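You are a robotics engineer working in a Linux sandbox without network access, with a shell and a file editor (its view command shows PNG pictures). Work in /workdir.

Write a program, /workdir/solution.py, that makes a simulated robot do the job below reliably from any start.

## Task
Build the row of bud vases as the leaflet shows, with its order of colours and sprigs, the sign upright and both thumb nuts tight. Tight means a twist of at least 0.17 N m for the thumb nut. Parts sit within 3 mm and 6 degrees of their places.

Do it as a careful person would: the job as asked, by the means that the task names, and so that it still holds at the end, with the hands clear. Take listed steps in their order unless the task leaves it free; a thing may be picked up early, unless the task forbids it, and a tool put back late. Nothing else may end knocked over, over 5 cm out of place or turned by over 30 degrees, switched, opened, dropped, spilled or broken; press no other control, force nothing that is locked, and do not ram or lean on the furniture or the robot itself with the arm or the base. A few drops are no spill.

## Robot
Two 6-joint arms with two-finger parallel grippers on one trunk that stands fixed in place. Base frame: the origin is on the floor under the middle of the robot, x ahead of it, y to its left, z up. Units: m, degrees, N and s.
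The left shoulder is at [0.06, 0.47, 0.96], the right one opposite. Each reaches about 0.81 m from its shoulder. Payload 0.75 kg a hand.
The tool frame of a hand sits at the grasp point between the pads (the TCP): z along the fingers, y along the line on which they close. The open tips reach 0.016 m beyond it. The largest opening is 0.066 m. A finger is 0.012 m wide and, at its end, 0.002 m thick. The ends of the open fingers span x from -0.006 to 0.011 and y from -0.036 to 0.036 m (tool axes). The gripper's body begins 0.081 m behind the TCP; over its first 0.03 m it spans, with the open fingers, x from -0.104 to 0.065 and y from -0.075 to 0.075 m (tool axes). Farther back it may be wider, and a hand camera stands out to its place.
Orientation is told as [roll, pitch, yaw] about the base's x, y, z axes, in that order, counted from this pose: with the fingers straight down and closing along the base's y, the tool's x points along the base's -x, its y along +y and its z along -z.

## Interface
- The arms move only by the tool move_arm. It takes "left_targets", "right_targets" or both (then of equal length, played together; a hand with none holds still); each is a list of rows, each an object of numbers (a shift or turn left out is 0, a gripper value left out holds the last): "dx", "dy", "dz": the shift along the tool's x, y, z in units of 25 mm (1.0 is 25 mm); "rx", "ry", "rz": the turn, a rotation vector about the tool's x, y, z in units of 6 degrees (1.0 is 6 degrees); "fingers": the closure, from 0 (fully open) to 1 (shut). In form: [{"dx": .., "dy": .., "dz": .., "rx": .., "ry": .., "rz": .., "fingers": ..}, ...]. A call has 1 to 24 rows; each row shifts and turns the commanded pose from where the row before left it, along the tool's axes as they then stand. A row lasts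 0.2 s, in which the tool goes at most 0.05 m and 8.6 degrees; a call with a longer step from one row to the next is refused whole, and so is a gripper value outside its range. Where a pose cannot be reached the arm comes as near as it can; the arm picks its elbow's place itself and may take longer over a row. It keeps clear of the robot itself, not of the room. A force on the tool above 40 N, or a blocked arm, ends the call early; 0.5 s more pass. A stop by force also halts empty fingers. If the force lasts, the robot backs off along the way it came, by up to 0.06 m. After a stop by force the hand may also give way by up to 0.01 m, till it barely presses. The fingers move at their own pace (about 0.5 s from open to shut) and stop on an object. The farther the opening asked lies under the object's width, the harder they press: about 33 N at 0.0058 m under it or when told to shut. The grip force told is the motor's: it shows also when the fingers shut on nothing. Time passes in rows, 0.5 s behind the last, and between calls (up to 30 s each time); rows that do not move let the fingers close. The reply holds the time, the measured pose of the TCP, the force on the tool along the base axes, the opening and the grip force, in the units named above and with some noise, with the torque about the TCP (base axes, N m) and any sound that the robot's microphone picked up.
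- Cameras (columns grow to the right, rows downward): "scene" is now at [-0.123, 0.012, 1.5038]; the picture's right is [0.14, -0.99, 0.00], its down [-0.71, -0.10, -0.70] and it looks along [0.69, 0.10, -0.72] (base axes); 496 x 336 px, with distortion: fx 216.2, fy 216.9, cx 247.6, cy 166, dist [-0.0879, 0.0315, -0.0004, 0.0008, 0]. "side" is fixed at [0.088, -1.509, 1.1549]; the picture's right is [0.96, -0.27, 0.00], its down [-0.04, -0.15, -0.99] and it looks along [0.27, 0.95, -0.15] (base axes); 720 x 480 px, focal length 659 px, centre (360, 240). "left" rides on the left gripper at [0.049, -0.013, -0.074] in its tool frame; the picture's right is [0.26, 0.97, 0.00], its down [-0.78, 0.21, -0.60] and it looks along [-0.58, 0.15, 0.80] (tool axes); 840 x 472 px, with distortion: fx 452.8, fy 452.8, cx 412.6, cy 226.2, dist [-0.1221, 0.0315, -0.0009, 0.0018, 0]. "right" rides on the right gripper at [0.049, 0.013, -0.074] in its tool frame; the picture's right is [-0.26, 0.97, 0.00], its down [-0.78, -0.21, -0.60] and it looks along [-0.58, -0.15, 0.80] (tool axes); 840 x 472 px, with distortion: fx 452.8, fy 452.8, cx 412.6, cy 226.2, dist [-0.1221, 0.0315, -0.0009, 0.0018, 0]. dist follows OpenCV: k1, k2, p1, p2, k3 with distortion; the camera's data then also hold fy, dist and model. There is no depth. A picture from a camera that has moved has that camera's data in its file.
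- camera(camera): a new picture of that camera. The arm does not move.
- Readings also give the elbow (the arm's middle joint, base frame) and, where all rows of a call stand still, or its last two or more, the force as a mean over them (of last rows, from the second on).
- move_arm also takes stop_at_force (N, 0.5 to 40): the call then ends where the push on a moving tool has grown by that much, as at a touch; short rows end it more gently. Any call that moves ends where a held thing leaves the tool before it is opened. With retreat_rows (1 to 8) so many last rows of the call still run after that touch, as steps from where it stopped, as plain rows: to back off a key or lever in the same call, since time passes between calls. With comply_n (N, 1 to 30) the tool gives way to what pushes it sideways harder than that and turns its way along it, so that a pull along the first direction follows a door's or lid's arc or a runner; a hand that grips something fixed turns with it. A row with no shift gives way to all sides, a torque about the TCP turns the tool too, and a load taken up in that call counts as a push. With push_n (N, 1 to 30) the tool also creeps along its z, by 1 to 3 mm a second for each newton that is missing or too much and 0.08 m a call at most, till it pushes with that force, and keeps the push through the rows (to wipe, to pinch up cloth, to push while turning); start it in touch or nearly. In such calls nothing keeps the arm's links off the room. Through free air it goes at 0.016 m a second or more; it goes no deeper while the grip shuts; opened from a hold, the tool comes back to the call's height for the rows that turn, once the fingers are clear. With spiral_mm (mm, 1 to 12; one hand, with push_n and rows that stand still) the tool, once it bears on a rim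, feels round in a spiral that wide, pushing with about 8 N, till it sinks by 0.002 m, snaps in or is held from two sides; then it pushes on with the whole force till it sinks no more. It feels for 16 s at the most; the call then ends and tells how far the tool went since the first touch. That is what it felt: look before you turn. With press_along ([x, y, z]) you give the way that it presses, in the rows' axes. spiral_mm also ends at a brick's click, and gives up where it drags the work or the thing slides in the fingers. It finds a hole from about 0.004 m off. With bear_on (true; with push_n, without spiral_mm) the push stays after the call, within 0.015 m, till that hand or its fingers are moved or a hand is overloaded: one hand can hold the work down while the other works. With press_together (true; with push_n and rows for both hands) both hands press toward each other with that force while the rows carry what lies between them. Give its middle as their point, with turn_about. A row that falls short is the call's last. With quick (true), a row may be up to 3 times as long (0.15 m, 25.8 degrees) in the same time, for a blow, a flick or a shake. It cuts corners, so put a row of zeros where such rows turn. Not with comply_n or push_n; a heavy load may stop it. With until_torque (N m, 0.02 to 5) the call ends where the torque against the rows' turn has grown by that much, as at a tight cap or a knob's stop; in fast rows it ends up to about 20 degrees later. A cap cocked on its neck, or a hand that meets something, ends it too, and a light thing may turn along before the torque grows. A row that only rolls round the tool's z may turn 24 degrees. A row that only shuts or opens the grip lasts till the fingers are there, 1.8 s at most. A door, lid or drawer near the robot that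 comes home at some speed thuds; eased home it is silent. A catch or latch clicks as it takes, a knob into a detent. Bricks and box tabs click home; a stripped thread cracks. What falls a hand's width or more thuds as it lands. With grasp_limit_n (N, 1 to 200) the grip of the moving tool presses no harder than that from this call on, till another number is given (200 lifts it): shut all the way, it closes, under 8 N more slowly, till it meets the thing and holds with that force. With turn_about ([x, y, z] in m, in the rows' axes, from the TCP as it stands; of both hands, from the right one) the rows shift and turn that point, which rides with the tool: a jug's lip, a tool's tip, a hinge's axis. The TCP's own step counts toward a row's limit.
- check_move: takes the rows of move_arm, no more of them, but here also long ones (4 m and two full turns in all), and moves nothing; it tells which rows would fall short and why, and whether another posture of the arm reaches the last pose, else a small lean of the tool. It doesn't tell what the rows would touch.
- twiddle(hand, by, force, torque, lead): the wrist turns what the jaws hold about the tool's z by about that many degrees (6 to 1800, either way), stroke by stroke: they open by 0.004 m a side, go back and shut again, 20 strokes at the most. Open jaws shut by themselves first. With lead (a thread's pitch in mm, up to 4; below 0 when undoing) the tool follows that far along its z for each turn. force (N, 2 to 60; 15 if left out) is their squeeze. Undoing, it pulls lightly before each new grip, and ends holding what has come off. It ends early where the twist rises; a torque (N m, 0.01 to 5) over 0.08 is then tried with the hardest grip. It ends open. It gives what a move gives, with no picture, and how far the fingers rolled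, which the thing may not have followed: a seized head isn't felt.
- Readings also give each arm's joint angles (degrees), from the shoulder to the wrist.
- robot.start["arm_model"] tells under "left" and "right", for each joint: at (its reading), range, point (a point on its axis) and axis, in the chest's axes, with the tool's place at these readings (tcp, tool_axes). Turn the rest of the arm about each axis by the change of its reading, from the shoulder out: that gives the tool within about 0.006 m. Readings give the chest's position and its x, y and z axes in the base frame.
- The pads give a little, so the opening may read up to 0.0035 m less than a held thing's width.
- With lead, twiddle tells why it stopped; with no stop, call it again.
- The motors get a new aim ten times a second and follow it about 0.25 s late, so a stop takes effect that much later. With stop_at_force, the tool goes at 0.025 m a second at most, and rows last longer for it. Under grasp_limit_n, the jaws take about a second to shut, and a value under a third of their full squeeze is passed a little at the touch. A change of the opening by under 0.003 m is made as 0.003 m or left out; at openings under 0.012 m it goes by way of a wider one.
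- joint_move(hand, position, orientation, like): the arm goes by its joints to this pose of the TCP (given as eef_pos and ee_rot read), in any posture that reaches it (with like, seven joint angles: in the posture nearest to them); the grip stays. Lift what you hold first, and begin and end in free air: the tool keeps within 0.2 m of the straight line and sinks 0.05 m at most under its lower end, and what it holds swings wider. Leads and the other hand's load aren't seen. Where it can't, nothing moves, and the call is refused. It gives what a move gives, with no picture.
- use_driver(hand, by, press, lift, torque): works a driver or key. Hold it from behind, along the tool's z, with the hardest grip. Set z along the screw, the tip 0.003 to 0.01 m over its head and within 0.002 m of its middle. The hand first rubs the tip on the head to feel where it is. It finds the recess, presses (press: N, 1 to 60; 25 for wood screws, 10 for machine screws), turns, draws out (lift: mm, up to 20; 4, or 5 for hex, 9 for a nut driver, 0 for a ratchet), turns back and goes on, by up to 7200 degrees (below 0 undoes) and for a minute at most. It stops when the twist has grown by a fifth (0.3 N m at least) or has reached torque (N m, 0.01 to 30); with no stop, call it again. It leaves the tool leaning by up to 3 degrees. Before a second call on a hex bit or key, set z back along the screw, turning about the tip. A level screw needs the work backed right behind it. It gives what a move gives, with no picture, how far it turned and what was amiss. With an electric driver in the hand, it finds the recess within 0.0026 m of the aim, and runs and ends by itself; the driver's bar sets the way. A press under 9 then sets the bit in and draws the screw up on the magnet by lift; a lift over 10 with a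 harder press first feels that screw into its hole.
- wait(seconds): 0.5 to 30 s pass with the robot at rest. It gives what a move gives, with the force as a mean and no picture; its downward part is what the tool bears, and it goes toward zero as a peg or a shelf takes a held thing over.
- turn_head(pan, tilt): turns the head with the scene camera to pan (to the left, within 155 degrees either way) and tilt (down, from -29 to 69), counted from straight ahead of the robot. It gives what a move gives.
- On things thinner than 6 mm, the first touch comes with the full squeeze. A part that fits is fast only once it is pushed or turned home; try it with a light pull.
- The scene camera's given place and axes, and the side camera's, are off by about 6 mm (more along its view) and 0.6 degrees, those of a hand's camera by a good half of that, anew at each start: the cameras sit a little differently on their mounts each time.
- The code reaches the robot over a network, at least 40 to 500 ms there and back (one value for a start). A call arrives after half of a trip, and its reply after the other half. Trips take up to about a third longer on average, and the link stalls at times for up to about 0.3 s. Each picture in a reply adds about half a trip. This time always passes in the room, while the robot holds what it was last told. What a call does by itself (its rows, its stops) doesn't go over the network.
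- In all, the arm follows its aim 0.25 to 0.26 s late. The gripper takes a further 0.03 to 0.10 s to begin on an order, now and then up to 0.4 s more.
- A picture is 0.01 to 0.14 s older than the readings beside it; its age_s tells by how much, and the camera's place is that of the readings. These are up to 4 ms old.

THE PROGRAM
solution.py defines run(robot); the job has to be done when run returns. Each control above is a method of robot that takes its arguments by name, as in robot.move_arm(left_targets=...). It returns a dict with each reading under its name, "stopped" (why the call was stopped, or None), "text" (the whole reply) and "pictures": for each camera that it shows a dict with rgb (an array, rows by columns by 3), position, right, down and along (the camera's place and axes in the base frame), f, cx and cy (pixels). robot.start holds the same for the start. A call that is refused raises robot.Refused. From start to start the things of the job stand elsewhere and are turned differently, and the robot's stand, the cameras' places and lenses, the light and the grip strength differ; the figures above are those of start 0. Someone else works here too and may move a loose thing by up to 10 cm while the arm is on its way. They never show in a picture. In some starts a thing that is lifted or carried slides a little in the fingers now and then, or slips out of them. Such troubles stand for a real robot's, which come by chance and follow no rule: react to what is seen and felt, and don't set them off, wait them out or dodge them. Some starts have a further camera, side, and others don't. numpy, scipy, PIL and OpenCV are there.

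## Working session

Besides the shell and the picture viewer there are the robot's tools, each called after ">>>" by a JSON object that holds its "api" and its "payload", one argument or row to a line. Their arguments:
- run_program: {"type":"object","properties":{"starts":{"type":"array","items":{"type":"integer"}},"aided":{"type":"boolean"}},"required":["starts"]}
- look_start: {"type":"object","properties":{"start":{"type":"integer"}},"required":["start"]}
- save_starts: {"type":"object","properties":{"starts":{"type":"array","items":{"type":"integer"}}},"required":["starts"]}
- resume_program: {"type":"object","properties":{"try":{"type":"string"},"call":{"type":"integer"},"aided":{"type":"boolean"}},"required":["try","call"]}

Start 0 reads:
clock: 0.0
left_eef_pos: [0.3406, 0.0931, 1.0074]
left_ee_rot: [1.0, 0.7, -0.3]
left_force: [0.6, -1.0, 0.2]
left_wrist_torque: [0.02, 0.01, 0.01]
left_grip_width: 0.066
left_grasp_force: 0.0
left_joint angles: [53.3, 23.6, 0.0, 67.2, 0.0, 90.5, 53.0]
left_elbow: [0.1641, 0.33, 1.211]
right_eef_pos: [0.2844, -0.754, 0.9999]
right_ee_rot: [1.1, 1.0, -0.2]
right_force: [0.4, 0.0, 0.6]
right_wrist_torque: [0.01, -0.03, -0.04]
right_grip_width: 0.066
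right_grasp_force: 0.1
right_joint angles: [-51.7, 2.6, 0.0, 98.5, -0.1, 80.5, -51.5]
right_elbow: [0.105, -0.5269, 1.2569]
chest position: [0.0, -0.0, 0.96]
chest axes: [[1.0, 0.0, 0.0], [0.0, 1.0, 0.0], [0.0, 0.0, 1.0]]
head pan, tilt: [8.2, 45.7]
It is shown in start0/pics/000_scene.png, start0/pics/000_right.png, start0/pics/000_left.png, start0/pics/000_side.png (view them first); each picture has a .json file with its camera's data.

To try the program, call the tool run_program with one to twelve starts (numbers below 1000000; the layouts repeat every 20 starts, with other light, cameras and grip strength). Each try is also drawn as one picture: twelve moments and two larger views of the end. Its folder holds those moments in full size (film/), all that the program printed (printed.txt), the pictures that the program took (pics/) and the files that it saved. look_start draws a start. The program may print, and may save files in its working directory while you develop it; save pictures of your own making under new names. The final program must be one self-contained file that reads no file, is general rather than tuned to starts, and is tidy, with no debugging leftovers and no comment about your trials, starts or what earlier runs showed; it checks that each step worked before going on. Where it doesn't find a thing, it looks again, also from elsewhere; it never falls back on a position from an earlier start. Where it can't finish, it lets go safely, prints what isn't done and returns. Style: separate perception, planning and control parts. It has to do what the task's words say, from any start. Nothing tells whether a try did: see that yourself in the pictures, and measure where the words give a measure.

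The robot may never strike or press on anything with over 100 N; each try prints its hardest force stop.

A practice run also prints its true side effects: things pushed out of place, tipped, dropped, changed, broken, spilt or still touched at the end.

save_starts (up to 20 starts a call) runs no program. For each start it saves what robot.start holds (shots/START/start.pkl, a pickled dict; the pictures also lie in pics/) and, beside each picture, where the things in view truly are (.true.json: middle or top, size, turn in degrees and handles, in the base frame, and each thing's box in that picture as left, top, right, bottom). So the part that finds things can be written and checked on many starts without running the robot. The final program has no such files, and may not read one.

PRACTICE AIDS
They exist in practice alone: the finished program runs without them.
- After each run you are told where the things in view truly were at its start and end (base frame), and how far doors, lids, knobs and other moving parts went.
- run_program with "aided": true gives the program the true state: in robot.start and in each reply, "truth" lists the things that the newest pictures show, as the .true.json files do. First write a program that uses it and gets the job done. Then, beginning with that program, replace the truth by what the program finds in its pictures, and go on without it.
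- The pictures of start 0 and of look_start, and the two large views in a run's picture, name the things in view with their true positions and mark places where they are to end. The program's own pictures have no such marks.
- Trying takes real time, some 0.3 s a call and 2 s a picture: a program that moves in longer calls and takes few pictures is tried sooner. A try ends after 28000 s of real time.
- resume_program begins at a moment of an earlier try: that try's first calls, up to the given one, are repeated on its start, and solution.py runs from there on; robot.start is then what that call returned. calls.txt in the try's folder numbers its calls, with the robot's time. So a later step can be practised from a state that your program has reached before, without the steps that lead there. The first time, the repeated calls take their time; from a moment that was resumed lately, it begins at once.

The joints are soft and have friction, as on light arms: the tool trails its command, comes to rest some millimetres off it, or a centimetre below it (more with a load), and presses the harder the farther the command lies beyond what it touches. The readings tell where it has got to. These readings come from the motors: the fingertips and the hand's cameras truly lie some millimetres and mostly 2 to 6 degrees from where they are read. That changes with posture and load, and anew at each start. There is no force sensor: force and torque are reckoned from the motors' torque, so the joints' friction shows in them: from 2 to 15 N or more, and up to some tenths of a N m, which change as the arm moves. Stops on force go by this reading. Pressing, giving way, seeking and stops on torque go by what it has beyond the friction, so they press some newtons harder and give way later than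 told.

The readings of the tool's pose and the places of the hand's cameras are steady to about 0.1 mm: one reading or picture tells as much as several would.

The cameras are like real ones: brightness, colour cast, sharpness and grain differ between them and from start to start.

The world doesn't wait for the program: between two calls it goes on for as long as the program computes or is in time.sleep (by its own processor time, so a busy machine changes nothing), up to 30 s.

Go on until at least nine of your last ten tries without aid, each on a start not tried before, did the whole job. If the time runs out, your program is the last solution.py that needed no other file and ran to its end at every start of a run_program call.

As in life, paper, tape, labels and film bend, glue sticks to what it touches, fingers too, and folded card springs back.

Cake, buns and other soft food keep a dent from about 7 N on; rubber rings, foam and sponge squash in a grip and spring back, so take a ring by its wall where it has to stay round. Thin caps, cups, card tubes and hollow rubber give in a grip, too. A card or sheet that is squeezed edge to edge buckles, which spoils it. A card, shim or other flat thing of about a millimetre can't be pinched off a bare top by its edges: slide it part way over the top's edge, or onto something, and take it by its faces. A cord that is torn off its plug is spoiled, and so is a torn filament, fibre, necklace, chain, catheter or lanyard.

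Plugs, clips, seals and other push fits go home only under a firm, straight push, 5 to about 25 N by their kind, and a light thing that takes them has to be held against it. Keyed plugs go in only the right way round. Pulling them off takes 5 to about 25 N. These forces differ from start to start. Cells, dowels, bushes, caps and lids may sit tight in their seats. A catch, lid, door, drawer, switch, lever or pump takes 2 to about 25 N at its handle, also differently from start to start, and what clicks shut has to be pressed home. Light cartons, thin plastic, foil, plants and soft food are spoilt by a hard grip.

```bash
cd /workdir; ls -laR . | head -50; for f in start0/pics/*.json; do echo $f; cat $f; echo; done; nproc; free -g; python3 -V; pip list 2>/dev/null
```

```text
.:
total 16
drwxr-xr-x  4 agent agent 4096 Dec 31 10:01 .
drwxr-xr-x 22 root  root  4096 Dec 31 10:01 ..
drwxr-xr-x  2 agent agent 4096 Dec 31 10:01 pics
drwxr-xr-x  3 agent agent 4096 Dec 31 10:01 start0

./pics:
total 8
drwxr-xr-x 2 agent agent 4096 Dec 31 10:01 .
drwxr-xr-x 4 agent agent 4096 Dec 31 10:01 ..

./start0:
total 12
drwxr-xr-x 3 agent agent 4096 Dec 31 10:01 .
drwxr-xr-x 4 agent agent 4096 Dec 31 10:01 ..
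drwxr-xr-x 2 agent agent 4096 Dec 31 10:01 pics

./start0/pics:
total 1604
drwxr-xr-x 2 agent agent   4096 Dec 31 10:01 .
drwxr-xr-x 3 agent agent   4096 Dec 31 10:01 ..
-rw-r--r-- 1 agent agent    277 Jan  1  1970 000_left.json
-rw-r--r-- 1 agent agent 550201 Jan  1  1970 000_left.png
-rw-r--r-- 1 agent agent    277 Jan  1  1970 000_right.json
-rw-r--r-- 1 agent agent 349182 Jan  1  1970 000_right.png
-rw-r--r-- 1 agent agent    275 Jan  1  1970 000_scene.json
-rw-r--r-- 1 agent agent 243679 Jan  1  1970 000_scene.png
-rw-r--r-- 1 agent agent    194 Jan  1  1970 000_side.json
-rw-r--r-- 1 agent agent 464536 Jan  1  1970 000_side.png
start0/pics/000_left.json
{"position": [0.2938, 0.0785, 1.0821], "right": [-0.2509, 0.9678, 0.0206], "down": [0.7843, 0.1908, 0.5904], "along": [0.5675, 0.1643, -0.8069], "f": 452.8, "cx": 412.6, "cy": 226.2, "fy": 452.8, "dist": [-0.1221, 0.0315, -0.0009, 0.0018, 0], "model": "radial", "age_s": 0.034}
start0/pics/000_right.json
{"position": [0.2378, -0.7433, 1.0744], "right": [0.2599, 0.9656, 0.015], "down": [0.7849, -0.2203, 0.5792], "along": [0.5625, -0.1388, -0.815], "f": 452.8, "cx": 412.6, "cy": 226.2, "fy": 452.8, "dist": [-0.1221, 0.0315, -0.0009, 0.0018, 0], "model": "radial", "age_s": 0.045}
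start0/pics/000_scene.json
{"position": [-0.123, 0.012, 1.5038], "right": [0.1422, -0.9898, 0.0], "down": [-0.709, -0.1019, -0.6978], "along": [0.6907, 0.0992, -0.7163], "f": 216.2, "cx": 247.6, "cy": 166.0, "fy": 216.9, "dist": [-0.0879, 0.0315, -0.0004, 0.0008, 0], "model": "radial", "age_s": 0.026}
start0/pics/000_side.json
{"position": [0.088, -1.509, 1.1549], "right": [0.962, -0.273, 0.0], "down": [-0.0423, -0.149, -0.9879], "along": [0.2697, 0.9504, -0.1548], "f": 659.4, "cx": 360.0, "cy": 240.0, "age_s": 0.034}
2
               total        used        free      shared  buff/cache   available
Mem:               3           0           3           0           0           3
Swap:              0           0           0
Python 3.13.15
```

View /workdir/start0/pics/000_scene.png

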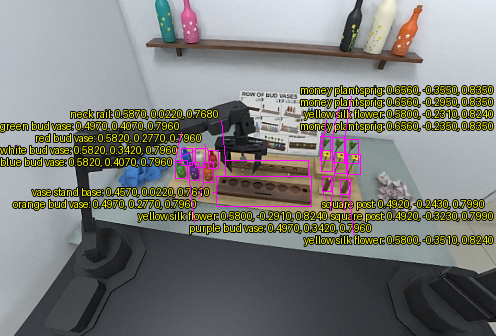

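View /workdir/start0/pics/000_right.png

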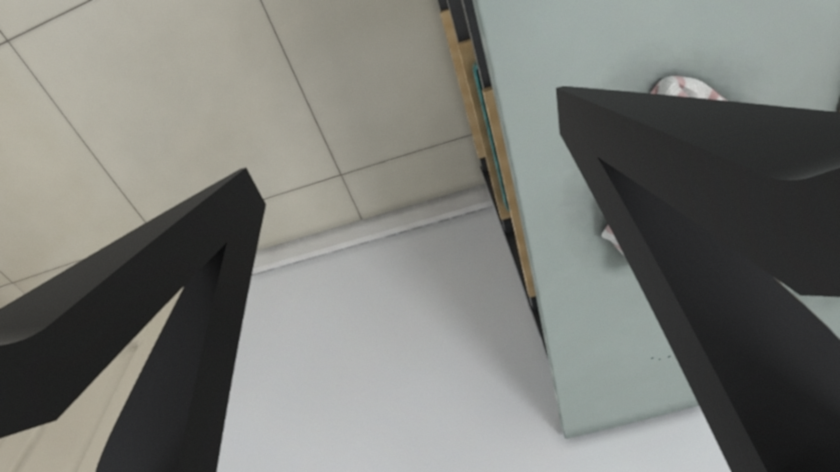

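View /workdir/start0/pics/000_left.png

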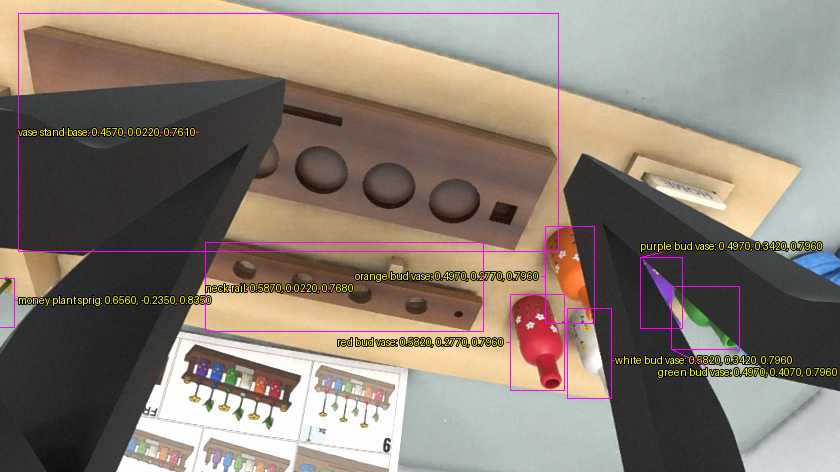

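View /workdir/start0/pics/000_side.png

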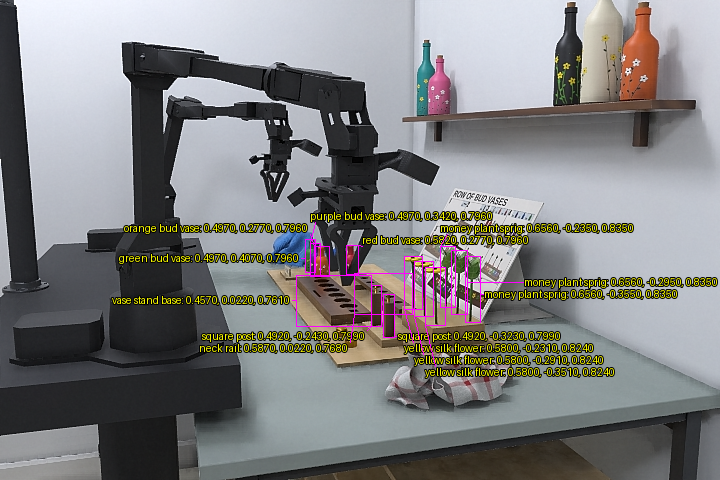

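>>> {"api": "save_starts", "payload": {
  "starts": [0,1,2,3,4,5,6,7,8,9,10,11,12,13,14,15,16,17,18,19]
}}

```text
shots/0: start.pkl, pics/000_scene.true.json, pics/000_right.true.json, pics/000_left.true.json, pics/000_side.true.json
shots/1: start.pkl, pics/000_scene.true.json, pics/000_right.true.json, pics/000_left.true.json, pics/000_side.true.json
shots/2: start.pkl, pics/000_scene.true.json, pics/000_right.true.json, pics/000_left.true.json, pics/000_side.true.json
shots/3: start.pkl, pics/000_scene.true.json, pics/000_right.true.json, pics/000_left.true.json, pics/000_side.true.json
shots/4: start.pkl, pics/000_scene.true.json, pics/000_right.true.json, pics/000_left.true.json, pics/000_side.true.json
shots/5: start.pkl, pics/000_scene.true.json, pics/000_right.true.json, pics/000_left.true.json, pics/000_side.true.json
shots/6: start.pkl, pics/000_scene.true.json, pics/000_right.true.json, pics/000_left.true.json, pics/000_side.true.json
shots/7: start.pkl, pics/000_scene.true.json, pics/000_right.true.json, pics/000_left.true.json, pics/000_side.true.json
shots/8: start.pkl, pics/000_scene.true.json, pics/000_right.true.json, pics/000_left.true.json, pics/000_side.true.json
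shots/9: start.pkl, pics/000_scene.true.json, pics/000_right.true.json, pics/000_left.true.json, pics/000_side.true.json
shots/10: start.pkl, pics/000_scene.true.json, pics/000_right.true.json, pics/000_left.true.json, pics/000_side.true.json
shots/11: start.pkl, pics/000_scene.true.json, pics/000_right.true.json, pics/000_left.true.json, pics/000_side.true.json
shots/12: start.pkl, pics/000_scene.true.json, pics/000_right.true.json, pics/000_left.true.json, pics/000_side.true.json
shots/13: start.pkl, pics/000_scene.true.json, pics/000_right.true.json, pics/000_left.true.json, pics/000_side.true.json
shots/14: start.pkl, pics/000_scene.true.json, pics/000_right.true.json, pics/000_left.true.json, pics/000_side.true.json
shots/15: start.pkl, pics/000_scene.true.json, pics/000_right.true.json, pics/000_left.true.json, pics/000_side.true.json
shots/16: start.pkl, pics/000_scene.true.json, pics/000_right.true.json, pics/000_left.true.json, pics/000_side.true.json
shots/17: start.pkl, pics/000_scene.true.json, pics/000_right.true.json, pics/000_left.true.json, pics/000_side.true.json
shots/18: start.pkl, pics/000_scene.true.json, pics/000_right.true.json, pics/000_left.true.json, pics/000_side.true.json
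shots/19: start.pkl, pics/000_scene.true.json, pics/000_right.true.json, pics/000_left.true.json, pics/000_side.true.json
```

```bash
cd /workdir; ls shots shots/0 shots/0/pics; cat shots/0/pics/000_scene.true.json; echo; python3 -c "
import pickle
s=pickle.load(open('shots/0/start.pkl','rb'))
for k,v in s.items():
    if k=='pictures':
        for c,p in v.items(): print(c,{a:(b if a!='rgb' else b.shape) for a,b in p.items()})
    else: print(k,v)
import numpy, scipy, cv2, PIL
print(numpy.__version__, scipy.__version__, cv2.__version__, PIL.__version__)
"
```

```text
shots:
0
1
10
11
12
13
14
15
16
17
18
19
2
3
4
5
6
7
8
9

shots/0:
pics
start.pkl

shots/0/pics:
000_left.json
000_left.png
000_left.true.json
000_right.json
000_right.png
000_right.true.json
000_scene.json
000_scene.png
000_scene.true.json
000_side.json
000_side.png
000_side.true.json
{"time_s": 0.0, "things": [{"name": "vase stand base", "centre": [0.457, 0.022, 0.761], "size": [0.4, 0.09, 0.024], "yaw": -90.0, "tilt": 0, "foot_top_z": [0.749, 0.773], "box": [216, 176, 311, 206]}, {"name": "square post", "centre": [0.492, -0.243, 0.799], "size": [0.018, 0.018, 0.1], "yaw": -90.0, "tilt": 0, "foot_top_z": [0.749, 0.849], "box": [322, 176, 331, 191]}, {"name": "square post", "centre": [0.492, -0.323, 0.799], "size": [0.018, 0.018, 0.1], "yaw": -90.0, "tilt": 0, "foot_top_z": [0.749, 0.849], "box": [340, 179, 350, 194]}, {"name": "red bud vase", "centre": [0.582, 0.277, 0.796], "size": [0.04, 0.04, 0.094], "yaw": -90.0, "tilt": 0, "foot_top_z": [0.749, 0.843], "box": [208, 150, 218, 168]}, {"name": "money plant sprig", "centre": [0.656, -0.235, 0.835], "size": [0.038, 0.036, 0.172], "yaw": -90.0, "tilt": 3, "foot_top_z": [0.748, 0.922], "box": [320, 136, 330, 160]}, {"name": "orange bud vase", "centre": [0.497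, 0.277, 0.796], "size": [0.04, 0.04, 0.094], "yaw": -40.0, "tilt": 0, "foot_top_z": [0.749, 0.843], "box": [203, 162, 213, 182]}, {"name": "yellow silk flower", "centre": [0.58, -0.231, 0.824], "size": [0.038, 0.036, 0.15], "yaw": -90.0, "tilt": 3, "foot_top_z": [0.748, 0.9], "box": [321, 150, 332, 171]}, {"name": "white bud vase", "centre": [0.582, 0.342, 0.796], "size": [0.04, 0.04, 0.094], "yaw": 10.0, "tilt": 0, "foot_top_z": [0.749, 0.843], "box": [195, 148, 205, 167]}, {"name": "money plant sprig", "centre": [0.656, -0.295, 0.835], "size": [0.038, 0.036, 0.172], "yaw": -90.0, "tilt": 3, "foot_top_z": [0.748, 0.922], "box": [332, 137, 345, 162]}, {"name": "green bud vase", "centre": [0.497, 0.407, 0.796], "size": [0.04, 0.04, 0.094], "yaw": 60.0, "tilt": 0, "foot_top_z": [0.749, 0.843], "box": [175, 160, 187, 178]}, {"name": "yellow silk flower", "centre": [0.58, -0.291, 0.824], "size": [0.038, 0.036, 0.15], "yaw": -90.0, "tilt": 3, "foot_top_z": [0.748, 0.9], "box": [334, 152, 346, 173]}, {"name": "blue bud vase", "centre": [0.582, 0.407, 0.796], "size": [0.04, 0.04, 0.094], "yaw": 110.0, "tilt": 0, "foot_top_z": [0.749, 0.843], "box": [181, 148, 192, 165]}, {"name": "money plant sprig", "centre": [0.656, -0.355, 0.835], "size": [0.038, 0.036, 0.172], "yaw": -90.0, "tilt": 3, "foot_top_z": [0.748, 0.922], "box": [344, 139, 358, 163]}, {"name": "purple bud vase", "centre": [0.497, 0.342, 0.796], "size": [0.04, 0.04, 0.094], "yaw": 160.0, "tilt": 0, "foot_top_z": [0.749, 0.843], "box": [189, 162, 199, 180]}, {"name": "yellow silk flower", "centre": [0.58, -0.351, 0.824], "size": [0.038, 0.036, 0.15], "yaw": -90.0, "tilt": 3, "foot_top_z": [0.748, 0.9], "box": [347, 154, 360, 174]}, {"name": "neck rail", "centre": [0.587, 0.022, 0.768], "size": [0.39, 0.038, 0.01], "yaw":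 -90.0, "tilt": 0, "foot_top_z": [0.763, 0.773], "box": [225, 160, 308, 176]}]}
stopped None
text clock: 0.0
left_eef_pos: [0.3406, 0.0931, 1.0074]
left_ee_rot: [1.0, 0.7, -0.3]
left_force: [0.6, -1.0, 0.2]
left_wrist_torque: [0.02, 0.01, 0.01]
left_grip_width: 0.066
left_grasp_force: 0.0
left_joint angles: [53.3, 23.6, 0.0, 67.2, 0.0, 90.5, 53.0]
left_elbow: [0.1641, 0.33, 1.211]
right_eef_pos: [0.2844, -0.754, 0.9999]
right_ee_rot: [1.1, 1.0, -0.2]
right_force: [0.4, 0.0, 0.6]
right_wrist_torque: [0.01, -0.03, -0.04]
right_grip_width: 0.066
right_grasp_force: 0.1
right_joint angles: [-51.7, 2.6, 0.0, 98.5, -0.1, 80.5, -51.5]
right_elbow: [0.105, -0.5269, 1.2569]
chest position: [0.0, -0.0, 0.96]
chest axes: [[1.0, 0.0, 0.0], [0.0, 1.0, 0.0], [0.0, 0.0, 1.0]]
head pan, tilt: [8.2, 45.7]
clock 0.0
left_eef_pos [0.3406, 0.0931, 1.0074]
left_ee_rot [1.0, 0.7, -0.3]
left_force [0.6, -1.0, 0.2]
left_wrist_torque [0.02, 0.01, 0.01]
left_grip_width 0.066
left_grasp_force 0.0
left_joint angles [53.3, 23.6, 0.0, 67.2, 0.0, 90.5, 53.0]
left_elbow [0.1641, 0.33, 1.211]
right_eef_pos [0.2844, -0.754, 0.9999]
right_ee_rot [1.1, 1.0, -0.2]
right_force [0.4, 0.0, 0.6]
right_wrist_torque [0.01, -0.03, -0.04]
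right_grip_width 0.066
right_grasp_force 0.1
right_joint angles [-51.7, 2.6, 0.0, 98.5, -0.1, 80.5, -51.5]
right_elbow [0.105, -0.5269, 1.2569]
chest position [0.0, -0.0, 0.96]
chest axes [[1.0, 0.0, 0.0], [0.0, 1.0, 0.0], [0.0, 0.0, 1.0]]
head pan, tilt [8.2, 45.7]
scene {'position': array([-0.123 ,  0.012 ,  1.5038]), 'right': array([ 0.1422, -0.9898,  0.    ]), 'down': array([-0.709 , -0.1019, -0.6978]), 'along': array([ 0.6907,  0.0992, -0.7163]), 'f': 216.2, 'cx': 247.6, 'cy': 166.0, 'fy': 216.9, 'dist': array([-0.0879,  0.0315, -0.0004,  0.0008,  0.    ]), 'model': 'radial', 'age_s': 0.026, 'rgb': (336, 496, 3)}
right {'position': array([ 0.2378, -0.7433,  1.0744]), 'right': array([0.2599, 0.9656, 0.015 ]), 'down': array([ 0.7849, -0.2203,  0.5792]), 'along': array([ 0.5625, -0.1388, -0.815 ]), 'f': 452.8, 'cx': 412.6, 'cy': 226.2, 'fy': 452.8, 'dist': array([-0.1221,  0.0315, -0.0009,  0.0018,  0.    ]), 'model': 'radial', 'age_s': 0.045, 'rgb': (472, 840, 3)}
left {'position': array([0.2938, 0.0785, 1.0821]), 'right': array([-0.2509,  0.9678,  0.0206]), 'down': array([0.7843, 0.1908, 0.5904]), 'along': array([ 0.5675,  0.1643, -0.8069]), 'f': 452.8, 'cx': 412.6, 'cy': 226.2, 'fy': 452.8, 'dist': array([-0.1221,  0.0315, -0.0009,  0.0018,  0.    ]), 'model': 'radial', 'age_s': 0.034, 'rgb': (472, 840, 3)}
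side {'position': array([ 0.088 , -1.509 ,  1.1549]), 'right': array([ 0.962, -0.273,  0.   ]), 'down': array([-0.0423, -0.149 , -0.9879]), 'along': array([ 0.2697,  0.9504, -0.1548]), 'f': 659.4, 'cx': 360.0, 'cy': 240.0, 'age_s': 0.034, 'rgb': (480, 720, 3)}
arm_model {'left': {'at': [53.34, 23.55, 0.0, 67.24, 0.02, 90.5, 53.02], 'range': [[-175.0, 175.0], [-104.0, 70.0], [0.0, 0.0], [2.0, 178.0], [-175.0, 175.0], [-105.0, 126.0], [-175.0, 175.0]], 'point': [[0.06, 0.47, -0.0481], [0.06, 0.47, 0.0], [0.06, 0.47, 0.0], [0.1642, 0.33, 0.2512], [0.2836, 0.1696, 0.2485], [0.3433, 0.0894, 0.2471], [0.3418, 0.0913, 0.1424]], 'axis': [[0.0, 0.0, -1.0], [0.8022, 0.5971, 0.0], [0.0, 0.0, 0.0], [0.8022, 0.5971, 0.0], [-0.597, 0.8021, 0.0138], [0.8022, 0.5971, -0.0004], [0.0138, -0.0179, 0.9997]], 'slides': [False, False, False, False, False, False, False], 'tcp': [0.3406, 0.093, 0.0474], 'tool_axes': [[-0.9999, 0.0046, 0.013], [0.0048, 0.9998, 0.0178], [-0.013, 0.0179, -0.9998]]}, 'right': {'at': [-51.65, 2.55, 0.0, 98.5, -0.1, 80.48, -51.48], 'range': [[-175.0, 175.0], [-104.0, 70.0], [0.0, 0.0], [2.0, 178.0], [-175.0, 175.0], [-105.0, 126.0], [-175.0, 175.0]], 'point': [[0.06, -0.47, -0.0481], [0.06, -0.47, 0.0], [0.06, -0.47, 0.0], [0.1052, -0.5271, 0.297], [0.227, -0.6811, 0.2587], [0.2879, -0.7581, 0.2395], [0.286, -0.756, 0.1348]], 'axis': [[0.0, 0.0, 1.0], [0.7842, 0.6205, 0.0], [0.0, 0.0, 0.0], [0.7842, 0.6205, 0.0], [0.6089, -0.7697, -0.1917], [0.784, 0.6207, -0.0018], [-0.018, 0.0198, -0.9996]], 'slides': [False, False, False, False, False, False, False], 'tcp': [0.2844, -0.7541, 0.0399], 'tool_axes': [[-0.9998, 0.0032, 0.0172], [0.0036, 0.9998, 0.0197], [-0.0172, 0.0198, -0.9997]]}}
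2.3.5 1.16.1 4.12.0 12.3.0
```

```bash
cd /workdir; mkdir -p dev; cat > dev/summ.py <<'E'
import json,pickle,glob
for s in range(20):
    st=pickle.load(open(f'shots/{s}/start.pkl','rb'))
    th={}
    for f in glob.glob(f'shots/{s}/pics/*.true.json'):
        for t in json.load(open(f))['things']:
            th[(t['name'],tuple(t['centre']))]=t
    print('==',s,st['left_eef_pos'],st['right_eef_pos'],st['chest position'],st['head pan, tilt'],list(st['pictures']), st['arm_model']['left']['point'][1],st['pictures']['scene']['position'],st['pictures']['scene']['f'],st['pictures']['left']['f'],st['pictures']['left']['rgb'].shape)
    if s<4:
      for k in sorted(th):
        t=th[k]; print('  ',t['name'],t['centre'],t['size'],t['yaw'],t['tilt'],t['foot_top_z'],{a:b for a,b in t.items() if a not in('name','centre','size','yaw','tilt','foot_top_z','box')})
    else:
        print('   ','; '.join(f"{k[0].split()[0]} {k[1][0]:.3f},{k[1][1]:.3f}"+(f",{k[1][2]} y{th[k]['yaw']}" if 'base' in k[0] else '') for k in sorted(th) if k[0].split()[0] in ('vase','square','neck','thumb','sign') or 'sign' in k[0] or 'nut' in k[0]))
E
python3 dev/summ.py
python3 -c "
from PIL import Image
W,H=496,336
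im=Image.new('RGB',(W*4,H*5))
for s in range(20): im.paste(Image.open(f'shots/{s}/pics/000_scene.png'),(s%4*W,s//4*H))
im.save('dev/m.png')
W,H=720,480
im=Image.new('RGB',(W*3,H*2))
for s in range(6): im.paste(Image.open(f'shots/{s}/pics/000_side.png'),(s%3*W,s//3*H))
im.save('dev/m2.png')
"
```

```text
== 0 [0.3406, 0.0931, 1.0074] [0.2844, -0.754, 0.9999] [0.0, -0.0, 0.96] [8.2, 45.7] ['scene', 'right', 'left', 'side'] [0.06, 0.47, 0.0] [-0.123   0.012   1.5038] 216.2 452.8 (472, 840, 3)
   blue bud vase [0.582, 0.407, 0.796] [0.04, 0.04, 0.094] 110.0 0 [0.749, 0.843] {}
   green bud vase [0.497, 0.407, 0.796] [0.04, 0.04, 0.094] 60.0 0 [0.749, 0.843] {}
   money plant sprig [0.656, -0.355, 0.835] [0.038, 0.036, 0.172] -90.0 3 [0.748, 0.922] {}
   money plant sprig [0.656, -0.295, 0.835] [0.038, 0.036, 0.172] -90.0 3 [0.748, 0.922] {}
   money plant sprig [0.656, -0.235, 0.835] [0.038, 0.036, 0.172] -90.0 3 [0.748, 0.922] {}
   neck rail [0.587, 0.022, 0.768] [0.39, 0.038, 0.01] -90.0 0 [0.763, 0.773] {}
   orange bud vase [0.497, 0.277, 0.796] [0.04, 0.04, 0.094] -40.0 0 [0.749, 0.843] {}
   purple bud vase [0.497, 0.342, 0.796] [0.04, 0.04, 0.094] 160.0 0 [0.749, 0.843] {}
   red bud vase [0.582, 0.277, 0.796] [0.04, 0.04, 0.094] -90.0 0 [0.749, 0.843] {}
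   square post [0.492, -0.323, 0.799] [0.018, 0.018, 0.1] -90.0 0 [0.749, 0.849] {}
   square post [0.492, -0.243, 0.799] [0.018, 0.018, 0.1] -90.0 0 [0.749, 0.849] {}
   vase stand base [0.457, 0.022, 0.761] [0.4, 0.09, 0.024] -90.0 0 [0.749, 0.773] {}
   white bud vase [0.582, 0.342, 0.796] [0.04, 0.04, 0.094] 10.0 0 [0.749, 0.843] {}
   yellow silk flower [0.58, -0.351, 0.824] [0.038, 0.036, 0.15] -90.0 3 [0.748, 0.9] {}
   yellow silk flower [0.58, -0.291, 0.824] [0.038, 0.036, 0.15] -90.0 3 [0.748, 0.9] {}
   yellow silk flower [0.58, -0.231, 0.824] [0.038, 0.036, 0.15] -90.0 3 [0.748, 0.9] {}
== 1 [0.3345, 0.1136, 1.0077] [0.2852, -0.7552, 1.0573] [-0.0001, -0.0001, 0.96] [6.7, 35.9] ['scene', 'right', 'left', 'side'] [0.06, 0.47, 0.0] [-0.1153  0.0107  1.5191] 216.7 452.8 (472, 840, 3)
   blue bud vase [0.582, 0.407, 0.796] [0.04, 0.04, 0.094] 110.0 0 [0.749, 0.843] {}
   green bud vase [0.497, 0.407, 0.796] [0.04, 0.04, 0.094] 60.0 0 [0.749, 0.843] {}
   money plant sprig [0.656, -0.355, 0.835] [0.038, 0.036, 0.172] -90.0 3 [0.748, 0.922] {}
   money plant sprig [0.656, -0.295, 0.835] [0.038, 0.036, 0.172] -90.0 3 [0.748, 0.922] {}
   money plant sprig [0.656, -0.235, 0.835] [0.038, 0.036, 0.172] -90.0 3 [0.748, 0.922] {}
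   neck rail [0.587, 0.022, 0.768] [0.39, 0.038, 0.01] -90.0 0 [0.763, 0.773] {}
   orange bud vase [0.497, 0.277, 0.796] [0.04, 0.04, 0.094] -40.0 0 [0.749, 0.843] {}
   purple bud vase [0.497, 0.342, 0.796] [0.04, 0.04, 0.094] 160.0 0 [0.749, 0.843] {}
   red bud vase [0.582, 0.277, 0.796] [0.04, 0.04, 0.094] -90.0 0 [0.749, 0.843] {}
   square post [0.492, -0.323, 0.799] [0.018, 0.018, 0.1] -90.0 0 [0.749, 0.849] {}
   square post [0.492, -0.243, 0.799] [0.018, 0.018, 0.1] -90.0 0 [0.749, 0.849] {}
   vase stand base [0.457, 0.022, 0.761] [0.4, 0.09, 0.024] -90.0 0 [0.749, 0.773] {}
   white bud vase [0.582, 0.342, 0.796] [0.04, 0.04, 0.094] 10.0 0 [0.749, 0.843] {}
   yellow silk flower [0.58, -0.351, 0.824] [0.038, 0.036, 0.15] -90.0 3 [0.748, 0.9] {}
   yellow silk flower [0.58, -0.291, 0.824] [0.038, 0.036, 0.15] -90.0 3 [0.748, 0.9] {}
   yellow silk flower [0.58, -0.231, 0.824] [0.038, 0.036, 0.15] -90.0 3 [0.748, 0.9] {}
== 2 [0.3412, 0.0925, 1.007] [0.2846, -0.7541, 1.019] [0.0, 0.0, 0.9601] [-1.1, 36.2] ['scene', 'right', 'left', 'side'] [0.06, 0.47, 0.0] [-0.1149 -0.0017  1.5185] 262.8 452.8 (472, 840, 3)
   blue bud vase [0.582, 0.407, 0.796] [0.04, 0.04, 0.094] 110.0 0 [0.749, 0.843] {}
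   green bud vase [0.497, 0.407, 0.796] [0.04, 0.04, 0.094] 60.0 0 [0.749, 0.843] {}
   money plant sprig [0.656, -0.355, 0.835] [0.038, 0.036, 0.172] -90.0 3 [0.748, 0.922] {}
   money plant sprig [0.656, -0.295, 0.835] [0.038, 0.036, 0.172] -90.0 3 [0.748, 0.922] {}
   money plant sprig [0.656, -0.235, 0.835] [0.038, 0.036, 0.172] -90.0 3 [0.748, 0.922] {}
   neck rail [0.587, 0.022, 0.768] [0.39, 0.038, 0.01] -90.0 0 [0.763, 0.773] {}
   orange bud vase [0.497, 0.277, 0.796] [0.04, 0.04, 0.094] -40.0 0 [0.749, 0.843] {}
   purple bud vase [0.497, 0.342, 0.796] [0.04, 0.04, 0.094] 160.0 0 [0.749, 0.843] {}
   red bud vase [0.582, 0.277, 0.796] [0.04, 0.04, 0.094] -90.0 0 [0.749, 0.843] {}
   square post [0.492, -0.323, 0.799] [0.018, 0.018, 0.1] -90.0 0 [0.749, 0.849] {}
   square post [0.492, -0.243, 0.799] [0.018, 0.018, 0.1] -90.0 0 [0.749, 0.849] {}
   vase stand base [0.457, 0.022, 0.761] [0.4, 0.09, 0.024] -90.0 0 [0.749, 0.773] {}
   white bud vase [0.582, 0.342, 0.796] [0.04, 0.04, 0.094] 10.0 0 [0.749, 0.843] {}
   yellow silk flower [0.58, -0.351, 0.824] [0.038, 0.036, 0.15] -90.0 3 [0.748, 0.9] {}
   yellow silk flower [0.58, -0.291, 0.824] [0.038, 0.036, 0.15] -90.0 3 [0.748, 0.9] {}
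   yellow silk flower [0.58, -0.231, 0.824] [0.038, 0.036, 0.15] -90.0 3 [0.748, 0.9] {}
== 3 [0.3472, 0.0672, 1.0066] [0.285, -0.7546, 1.0415] [0.0001, 0.0003, 0.9601] [2.2, 49.7] ['scene', 'right', 'left', 'side'] [0.06, 0.47, 0.0] [-0.126   0.0031  1.4982] 259.2 452.8 (472, 840, 3)
   blue bud vase [0.582, 0.407, 0.796] [0.04, 0.04, 0.094] 110.0 0 [0.749, 0.843] {}
   green bud vase [0.497, 0.407, 0.796] [0.04, 0.04, 0.094] 60.0 0 [0.749, 0.843] {}
   money plant sprig [0.656, -0.355, 0.835] [0.038, 0.036, 0.172] -90.0 3 [0.748, 0.922] {}
   money plant sprig [0.656, -0.295, 0.835] [0.038, 0.036, 0.172] -90.0 3 [0.748, 0.922] {}
   money plant sprig [0.656, -0.235, 0.835] [0.038, 0.036, 0.172] -90.0 3 [0.748, 0.922] {}
   neck rail [0.587, 0.022, 0.768] [0.39, 0.038, 0.01] -90.0 0 [0.763, 0.773] {}
   orange bud vase [0.497, 0.277, 0.796] [0.04, 0.04, 0.094] -40.0 0 [0.749, 0.843] {}
   purple bud vase [0.497, 0.342, 0.796] [0.04, 0.04, 0.094] 160.0 0 [0.749, 0.843] {}
   red bud vase [0.582, 0.277, 0.796] [0.04, 0.04, 0.094] -90.0 0 [0.749, 0.843] {}
   square post [0.492, -0.323, 0.799] [0.018, 0.018, 0.1] -90.0 0 [0.749, 0.849] {}
   square post [0.492, -0.243, 0.799] [0.018, 0.018, 0.1] -90.0 0 [0.749, 0.849] {}
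   vase stand base [0.457, 0.022, 0.761] [0.4, 0.09, 0.024] -90.0 0 [0.749, 0.773] {}
   white bud vase [0.582, 0.342, 0.796] [0.04, 0.04, 0.094] 10.0 0 [0.749, 0.843] {}
   yellow silk flower [0.58, -0.351, 0.824] [0.038, 0.036, 0.15] -90.0 3 [0.748, 0.9] {}
   yellow silk flower [0.58, -0.291, 0.824] [0.038, 0.036, 0.15] -90.0 3 [0.748, 0.9] {}
   yellow silk flower [0.58, -0.231, 0.824] [0.038, 0.036, 0.15] -90.0 3 [0.748, 0.9] {}
== 4 [0.2809, 0.0705, 1.0785] [0.3877, -0.2751, 1.0483] [-0.0, 0.0, 0.9601] [12.5, 48.4] ['scene', 'right', 'left', 'side'] [0.06, 0.47, 0.0] [-0.1267  0.0178  1.4998] 229.6 452.8 (472, 840, 3)
    neck 0.587,0.022; square 0.492,-0.323; square 0.492,-0.243; vase 0.457,0.022,0.761 y-90.0
== 5 [0.3444, 0.0774, 1.0383] [0.2844, -0.2112, 1.1247] [-0.0002, -0.0001, 0.9599] [-6.4, 39.5] ['scene', 'right', 'left', 'side'] [0.06, 0.47, 0.0] [-0.1151 -0.0104  1.5112] 219.4 452.8 (472, 840, 3)
    neck 0.587,0.022; square 0.492,-0.323; square 0.492,-0.243; vase 0.457,0.022,0.761 y-90.0
== 6 [0.3482, 0.0583, 1.006] [0.2911, -0.2017, 1.1063] [-0.0001, -0.0, 0.9599] [-5.5, 47.9] ['scene', 'right', 'left', 'side'] [0.06, 0.47, 0.0] [-0.1246 -0.0079  1.5007] 278.4 452.8 (472, 840, 3)
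    neck 0.587,0.022; square 0.492,-0.323; square 0.492,-0.243; vase 0.457,0.022,0.761 y-90.0
== 7 [0.2769, 0.0855, 1.0812] [0.3388, -0.245, 1.0987] [0.0, 0.0001, 0.9599] [8.7, 53.0] ['scene', 'right', 'left', 'side'] [0.06, 0.47, 0.0] [-0.1303  0.0118  1.4935] 252.2 452.8 (472, 840, 3)
    neck 0.587,0.022; square 0.492,-0.323; square 0.492,-0.243; vase 0.457,0.022,0.761 y-90.0
== 8 [0.2803, 0.0731, 1.0689] [0.302, -0.1847, 1.1147] [-0.0001, -0.0001, 0.96] [10.8, 40.5] ['scene', 'right', 'left', 'side'] [0.06, 0.47, 0.0] [-0.1194  0.0166  1.5117] 275.1 452.8 (472, 840, 3)
    neck 0.587,0.022; square 0.492,-0.323; square 0.492,-0.243; vase 0.457,0.022,0.761 y-90.0
== 9 [0.2789, 0.077, 1.0603] [0.3106, -0.1691, 1.1069] [0.0001, -0.0002, 0.9601] [-6.6, 51.4] ['scene', 'right', 'left', 'side'] [0.06, 0.47, 0.0] [-0.1282 -0.0092  1.4956] 228.4 452.8 (472, 840, 3)
    neck 0.587,0.022; square 0.492,-0.323; square 0.492,-0.243; vase 0.457,0.022,0.761 y-90.0
== 10 [0.3415, 0.0868, 1.0068] [0.2848, -0.7537, 0.9991] [-0.0001, -0.0001, 0.9598] [-4.7, 36.7] ['scene', 'right', 'left', 'side'] [0.06, 0.47, 0.0] [-0.1155 -0.0076  1.5178] 209.6 452.8 (472, 840, 3)
    neck 0.587,0.022; square 0.492,-0.323; square 0.492,-0.243; vase 0.457,0.022,0.761 y-90.0
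== 11 [0.3444, 0.0761, 1.0069] [0.2856, -0.7539, 1.0259] [0.0, -0.0001, 0.9599] [-2.0, 40.2] ['scene', 'right', 'left', 'side'] [0.06, 0.47, 0.0] [-0.1178 -0.0032  1.5122] 277.3 452.8 (472, 840, 3)
    neck 0.580,0.024; square 0.486,-0.321; square 0.486,-0.241; vase 0.450,0.024,0.761 y-90.0
== 12 [0.2818, 0.0644, 1.0602] [0.3444, -0.2363, 1.0573] [-0.0, 0.0, 0.9601] [6.7, 40.4] ['scene', 'right', 'left', 'side'] [0.06, 0.47, 0.0] [-0.1184  0.0105  1.5119] 267.8 452.8 (472, 840, 3)
    neck 0.578,0.025; square 0.483,-0.320; square 0.483,-0.240; vase 0.448,0.025,0.761 y-90.0
== 13 [0.3373, 0.1053, 1.0075] [0.3046, -0.1799, 1.1218] [-0.0, 0.0, 0.96] [-8.9, 43.8] ['scene', 'right', 'left', 'side'] [0.06, 0.47, 0.0] [-0.1216 -0.0135  1.5067] 206.2 452.8 (472, 840, 3)
    neck 0.587,0.022; square 0.492,-0.323; square 0.492,-0.243; vase 0.457,0.022,0.761 y-90.0
== 14 [0.3484, 0.0575, 1.0062] [0.2854, -0.7555, 1.0813] [0.0001, 0.0001, 0.9601] [10.2, 49.4] ['scene', 'right', 'left', 'side'] [0.06, 0.47, 0.0] [-0.1269  0.0143  1.4984] 265.1 452.8 (472, 840, 3)
    neck 0.587,0.022; square 0.492,-0.323; square 0.492,-0.243; vase 0.457,0.022,0.761 y-90.0
== 15 [0.3388, 0.1006, 1.0378] [0.3446, -0.2363, 1.0851] [-0.0002, -0.0001, 0.9602] [11.8, 43.8] ['scene', 'right', 'left', 'side'] [0.06, 0.47, 0.0] [-0.1224  0.0176  1.5067] 217.0 452.8 (472, 840, 3)
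    neck 0.587,0.022; square 0.492,-0.323; square 0.492,-0.243; vase 0.457,0.022,0.761 y-90.0
== 16 [0.2737, 0.0948, 1.0809] [0.281, -0.2164, 1.1281] [-0.0, -0.0, 0.9599] [5.7, 51.0] ['scene', 'right', 'left', 'side'] [0.06, 0.47, 0.0] [-0.1276  0.0079  1.4963] 258.6 452.8 (472, 840, 3)
    neck 0.579,0.015; square 0.479,-0.328; square 0.481,-0.248; vase 0.449,0.017,0.761 y-91.0
== 17 [0.2761, 0.0873, 1.0577] [0.3312, -0.2559, 1.0788] [0.0001, 0.0001, 0.96] [7.2, 44.2] ['scene', 'right', 'left', 'side'] [0.06, 0.47, 0.0] [-0.1216  0.0108  1.506 ] 274.8 452.8 (472, 840, 3)
    neck 0.571,0.020; square 0.480,-0.246; square 0.481,-0.326; vase 0.441,0.018,0.761 y-89.0
== 18 [0.2764, 0.0866, 1.0836] [0.2851, -0.7543, 1.0263] [0.0, 0.0001, 0.96] [6.5, 53.2] ['scene', 'right', 'left', 'side'] [0.06, 0.47, 0.0] [-0.13    0.0088  1.4932] 277.4 452.8 (472, 840, 3)
    neck 0.587,0.022; square 0.492,-0.323; square 0.492,-0.243; vase 0.457,0.022,0.761 y-90.0
== 19 [0.3373, 0.1059, 1.0075] [0.2854, -0.7556, 1.0724] [-0.0001, 0.0001, 0.9602] [-1.8, 48.1] ['scene', 'right', 'left', 'side'] [0.06, 0.47, 0.0] [-0.1244 -0.0026  1.5003] 220.2 452.8 (472, 840, 3)
    neck 0.587,0.022; square 0.492,-0.323; square 0.492,-0.243; vase 0.457,0.022,0.761 y-90.0
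```

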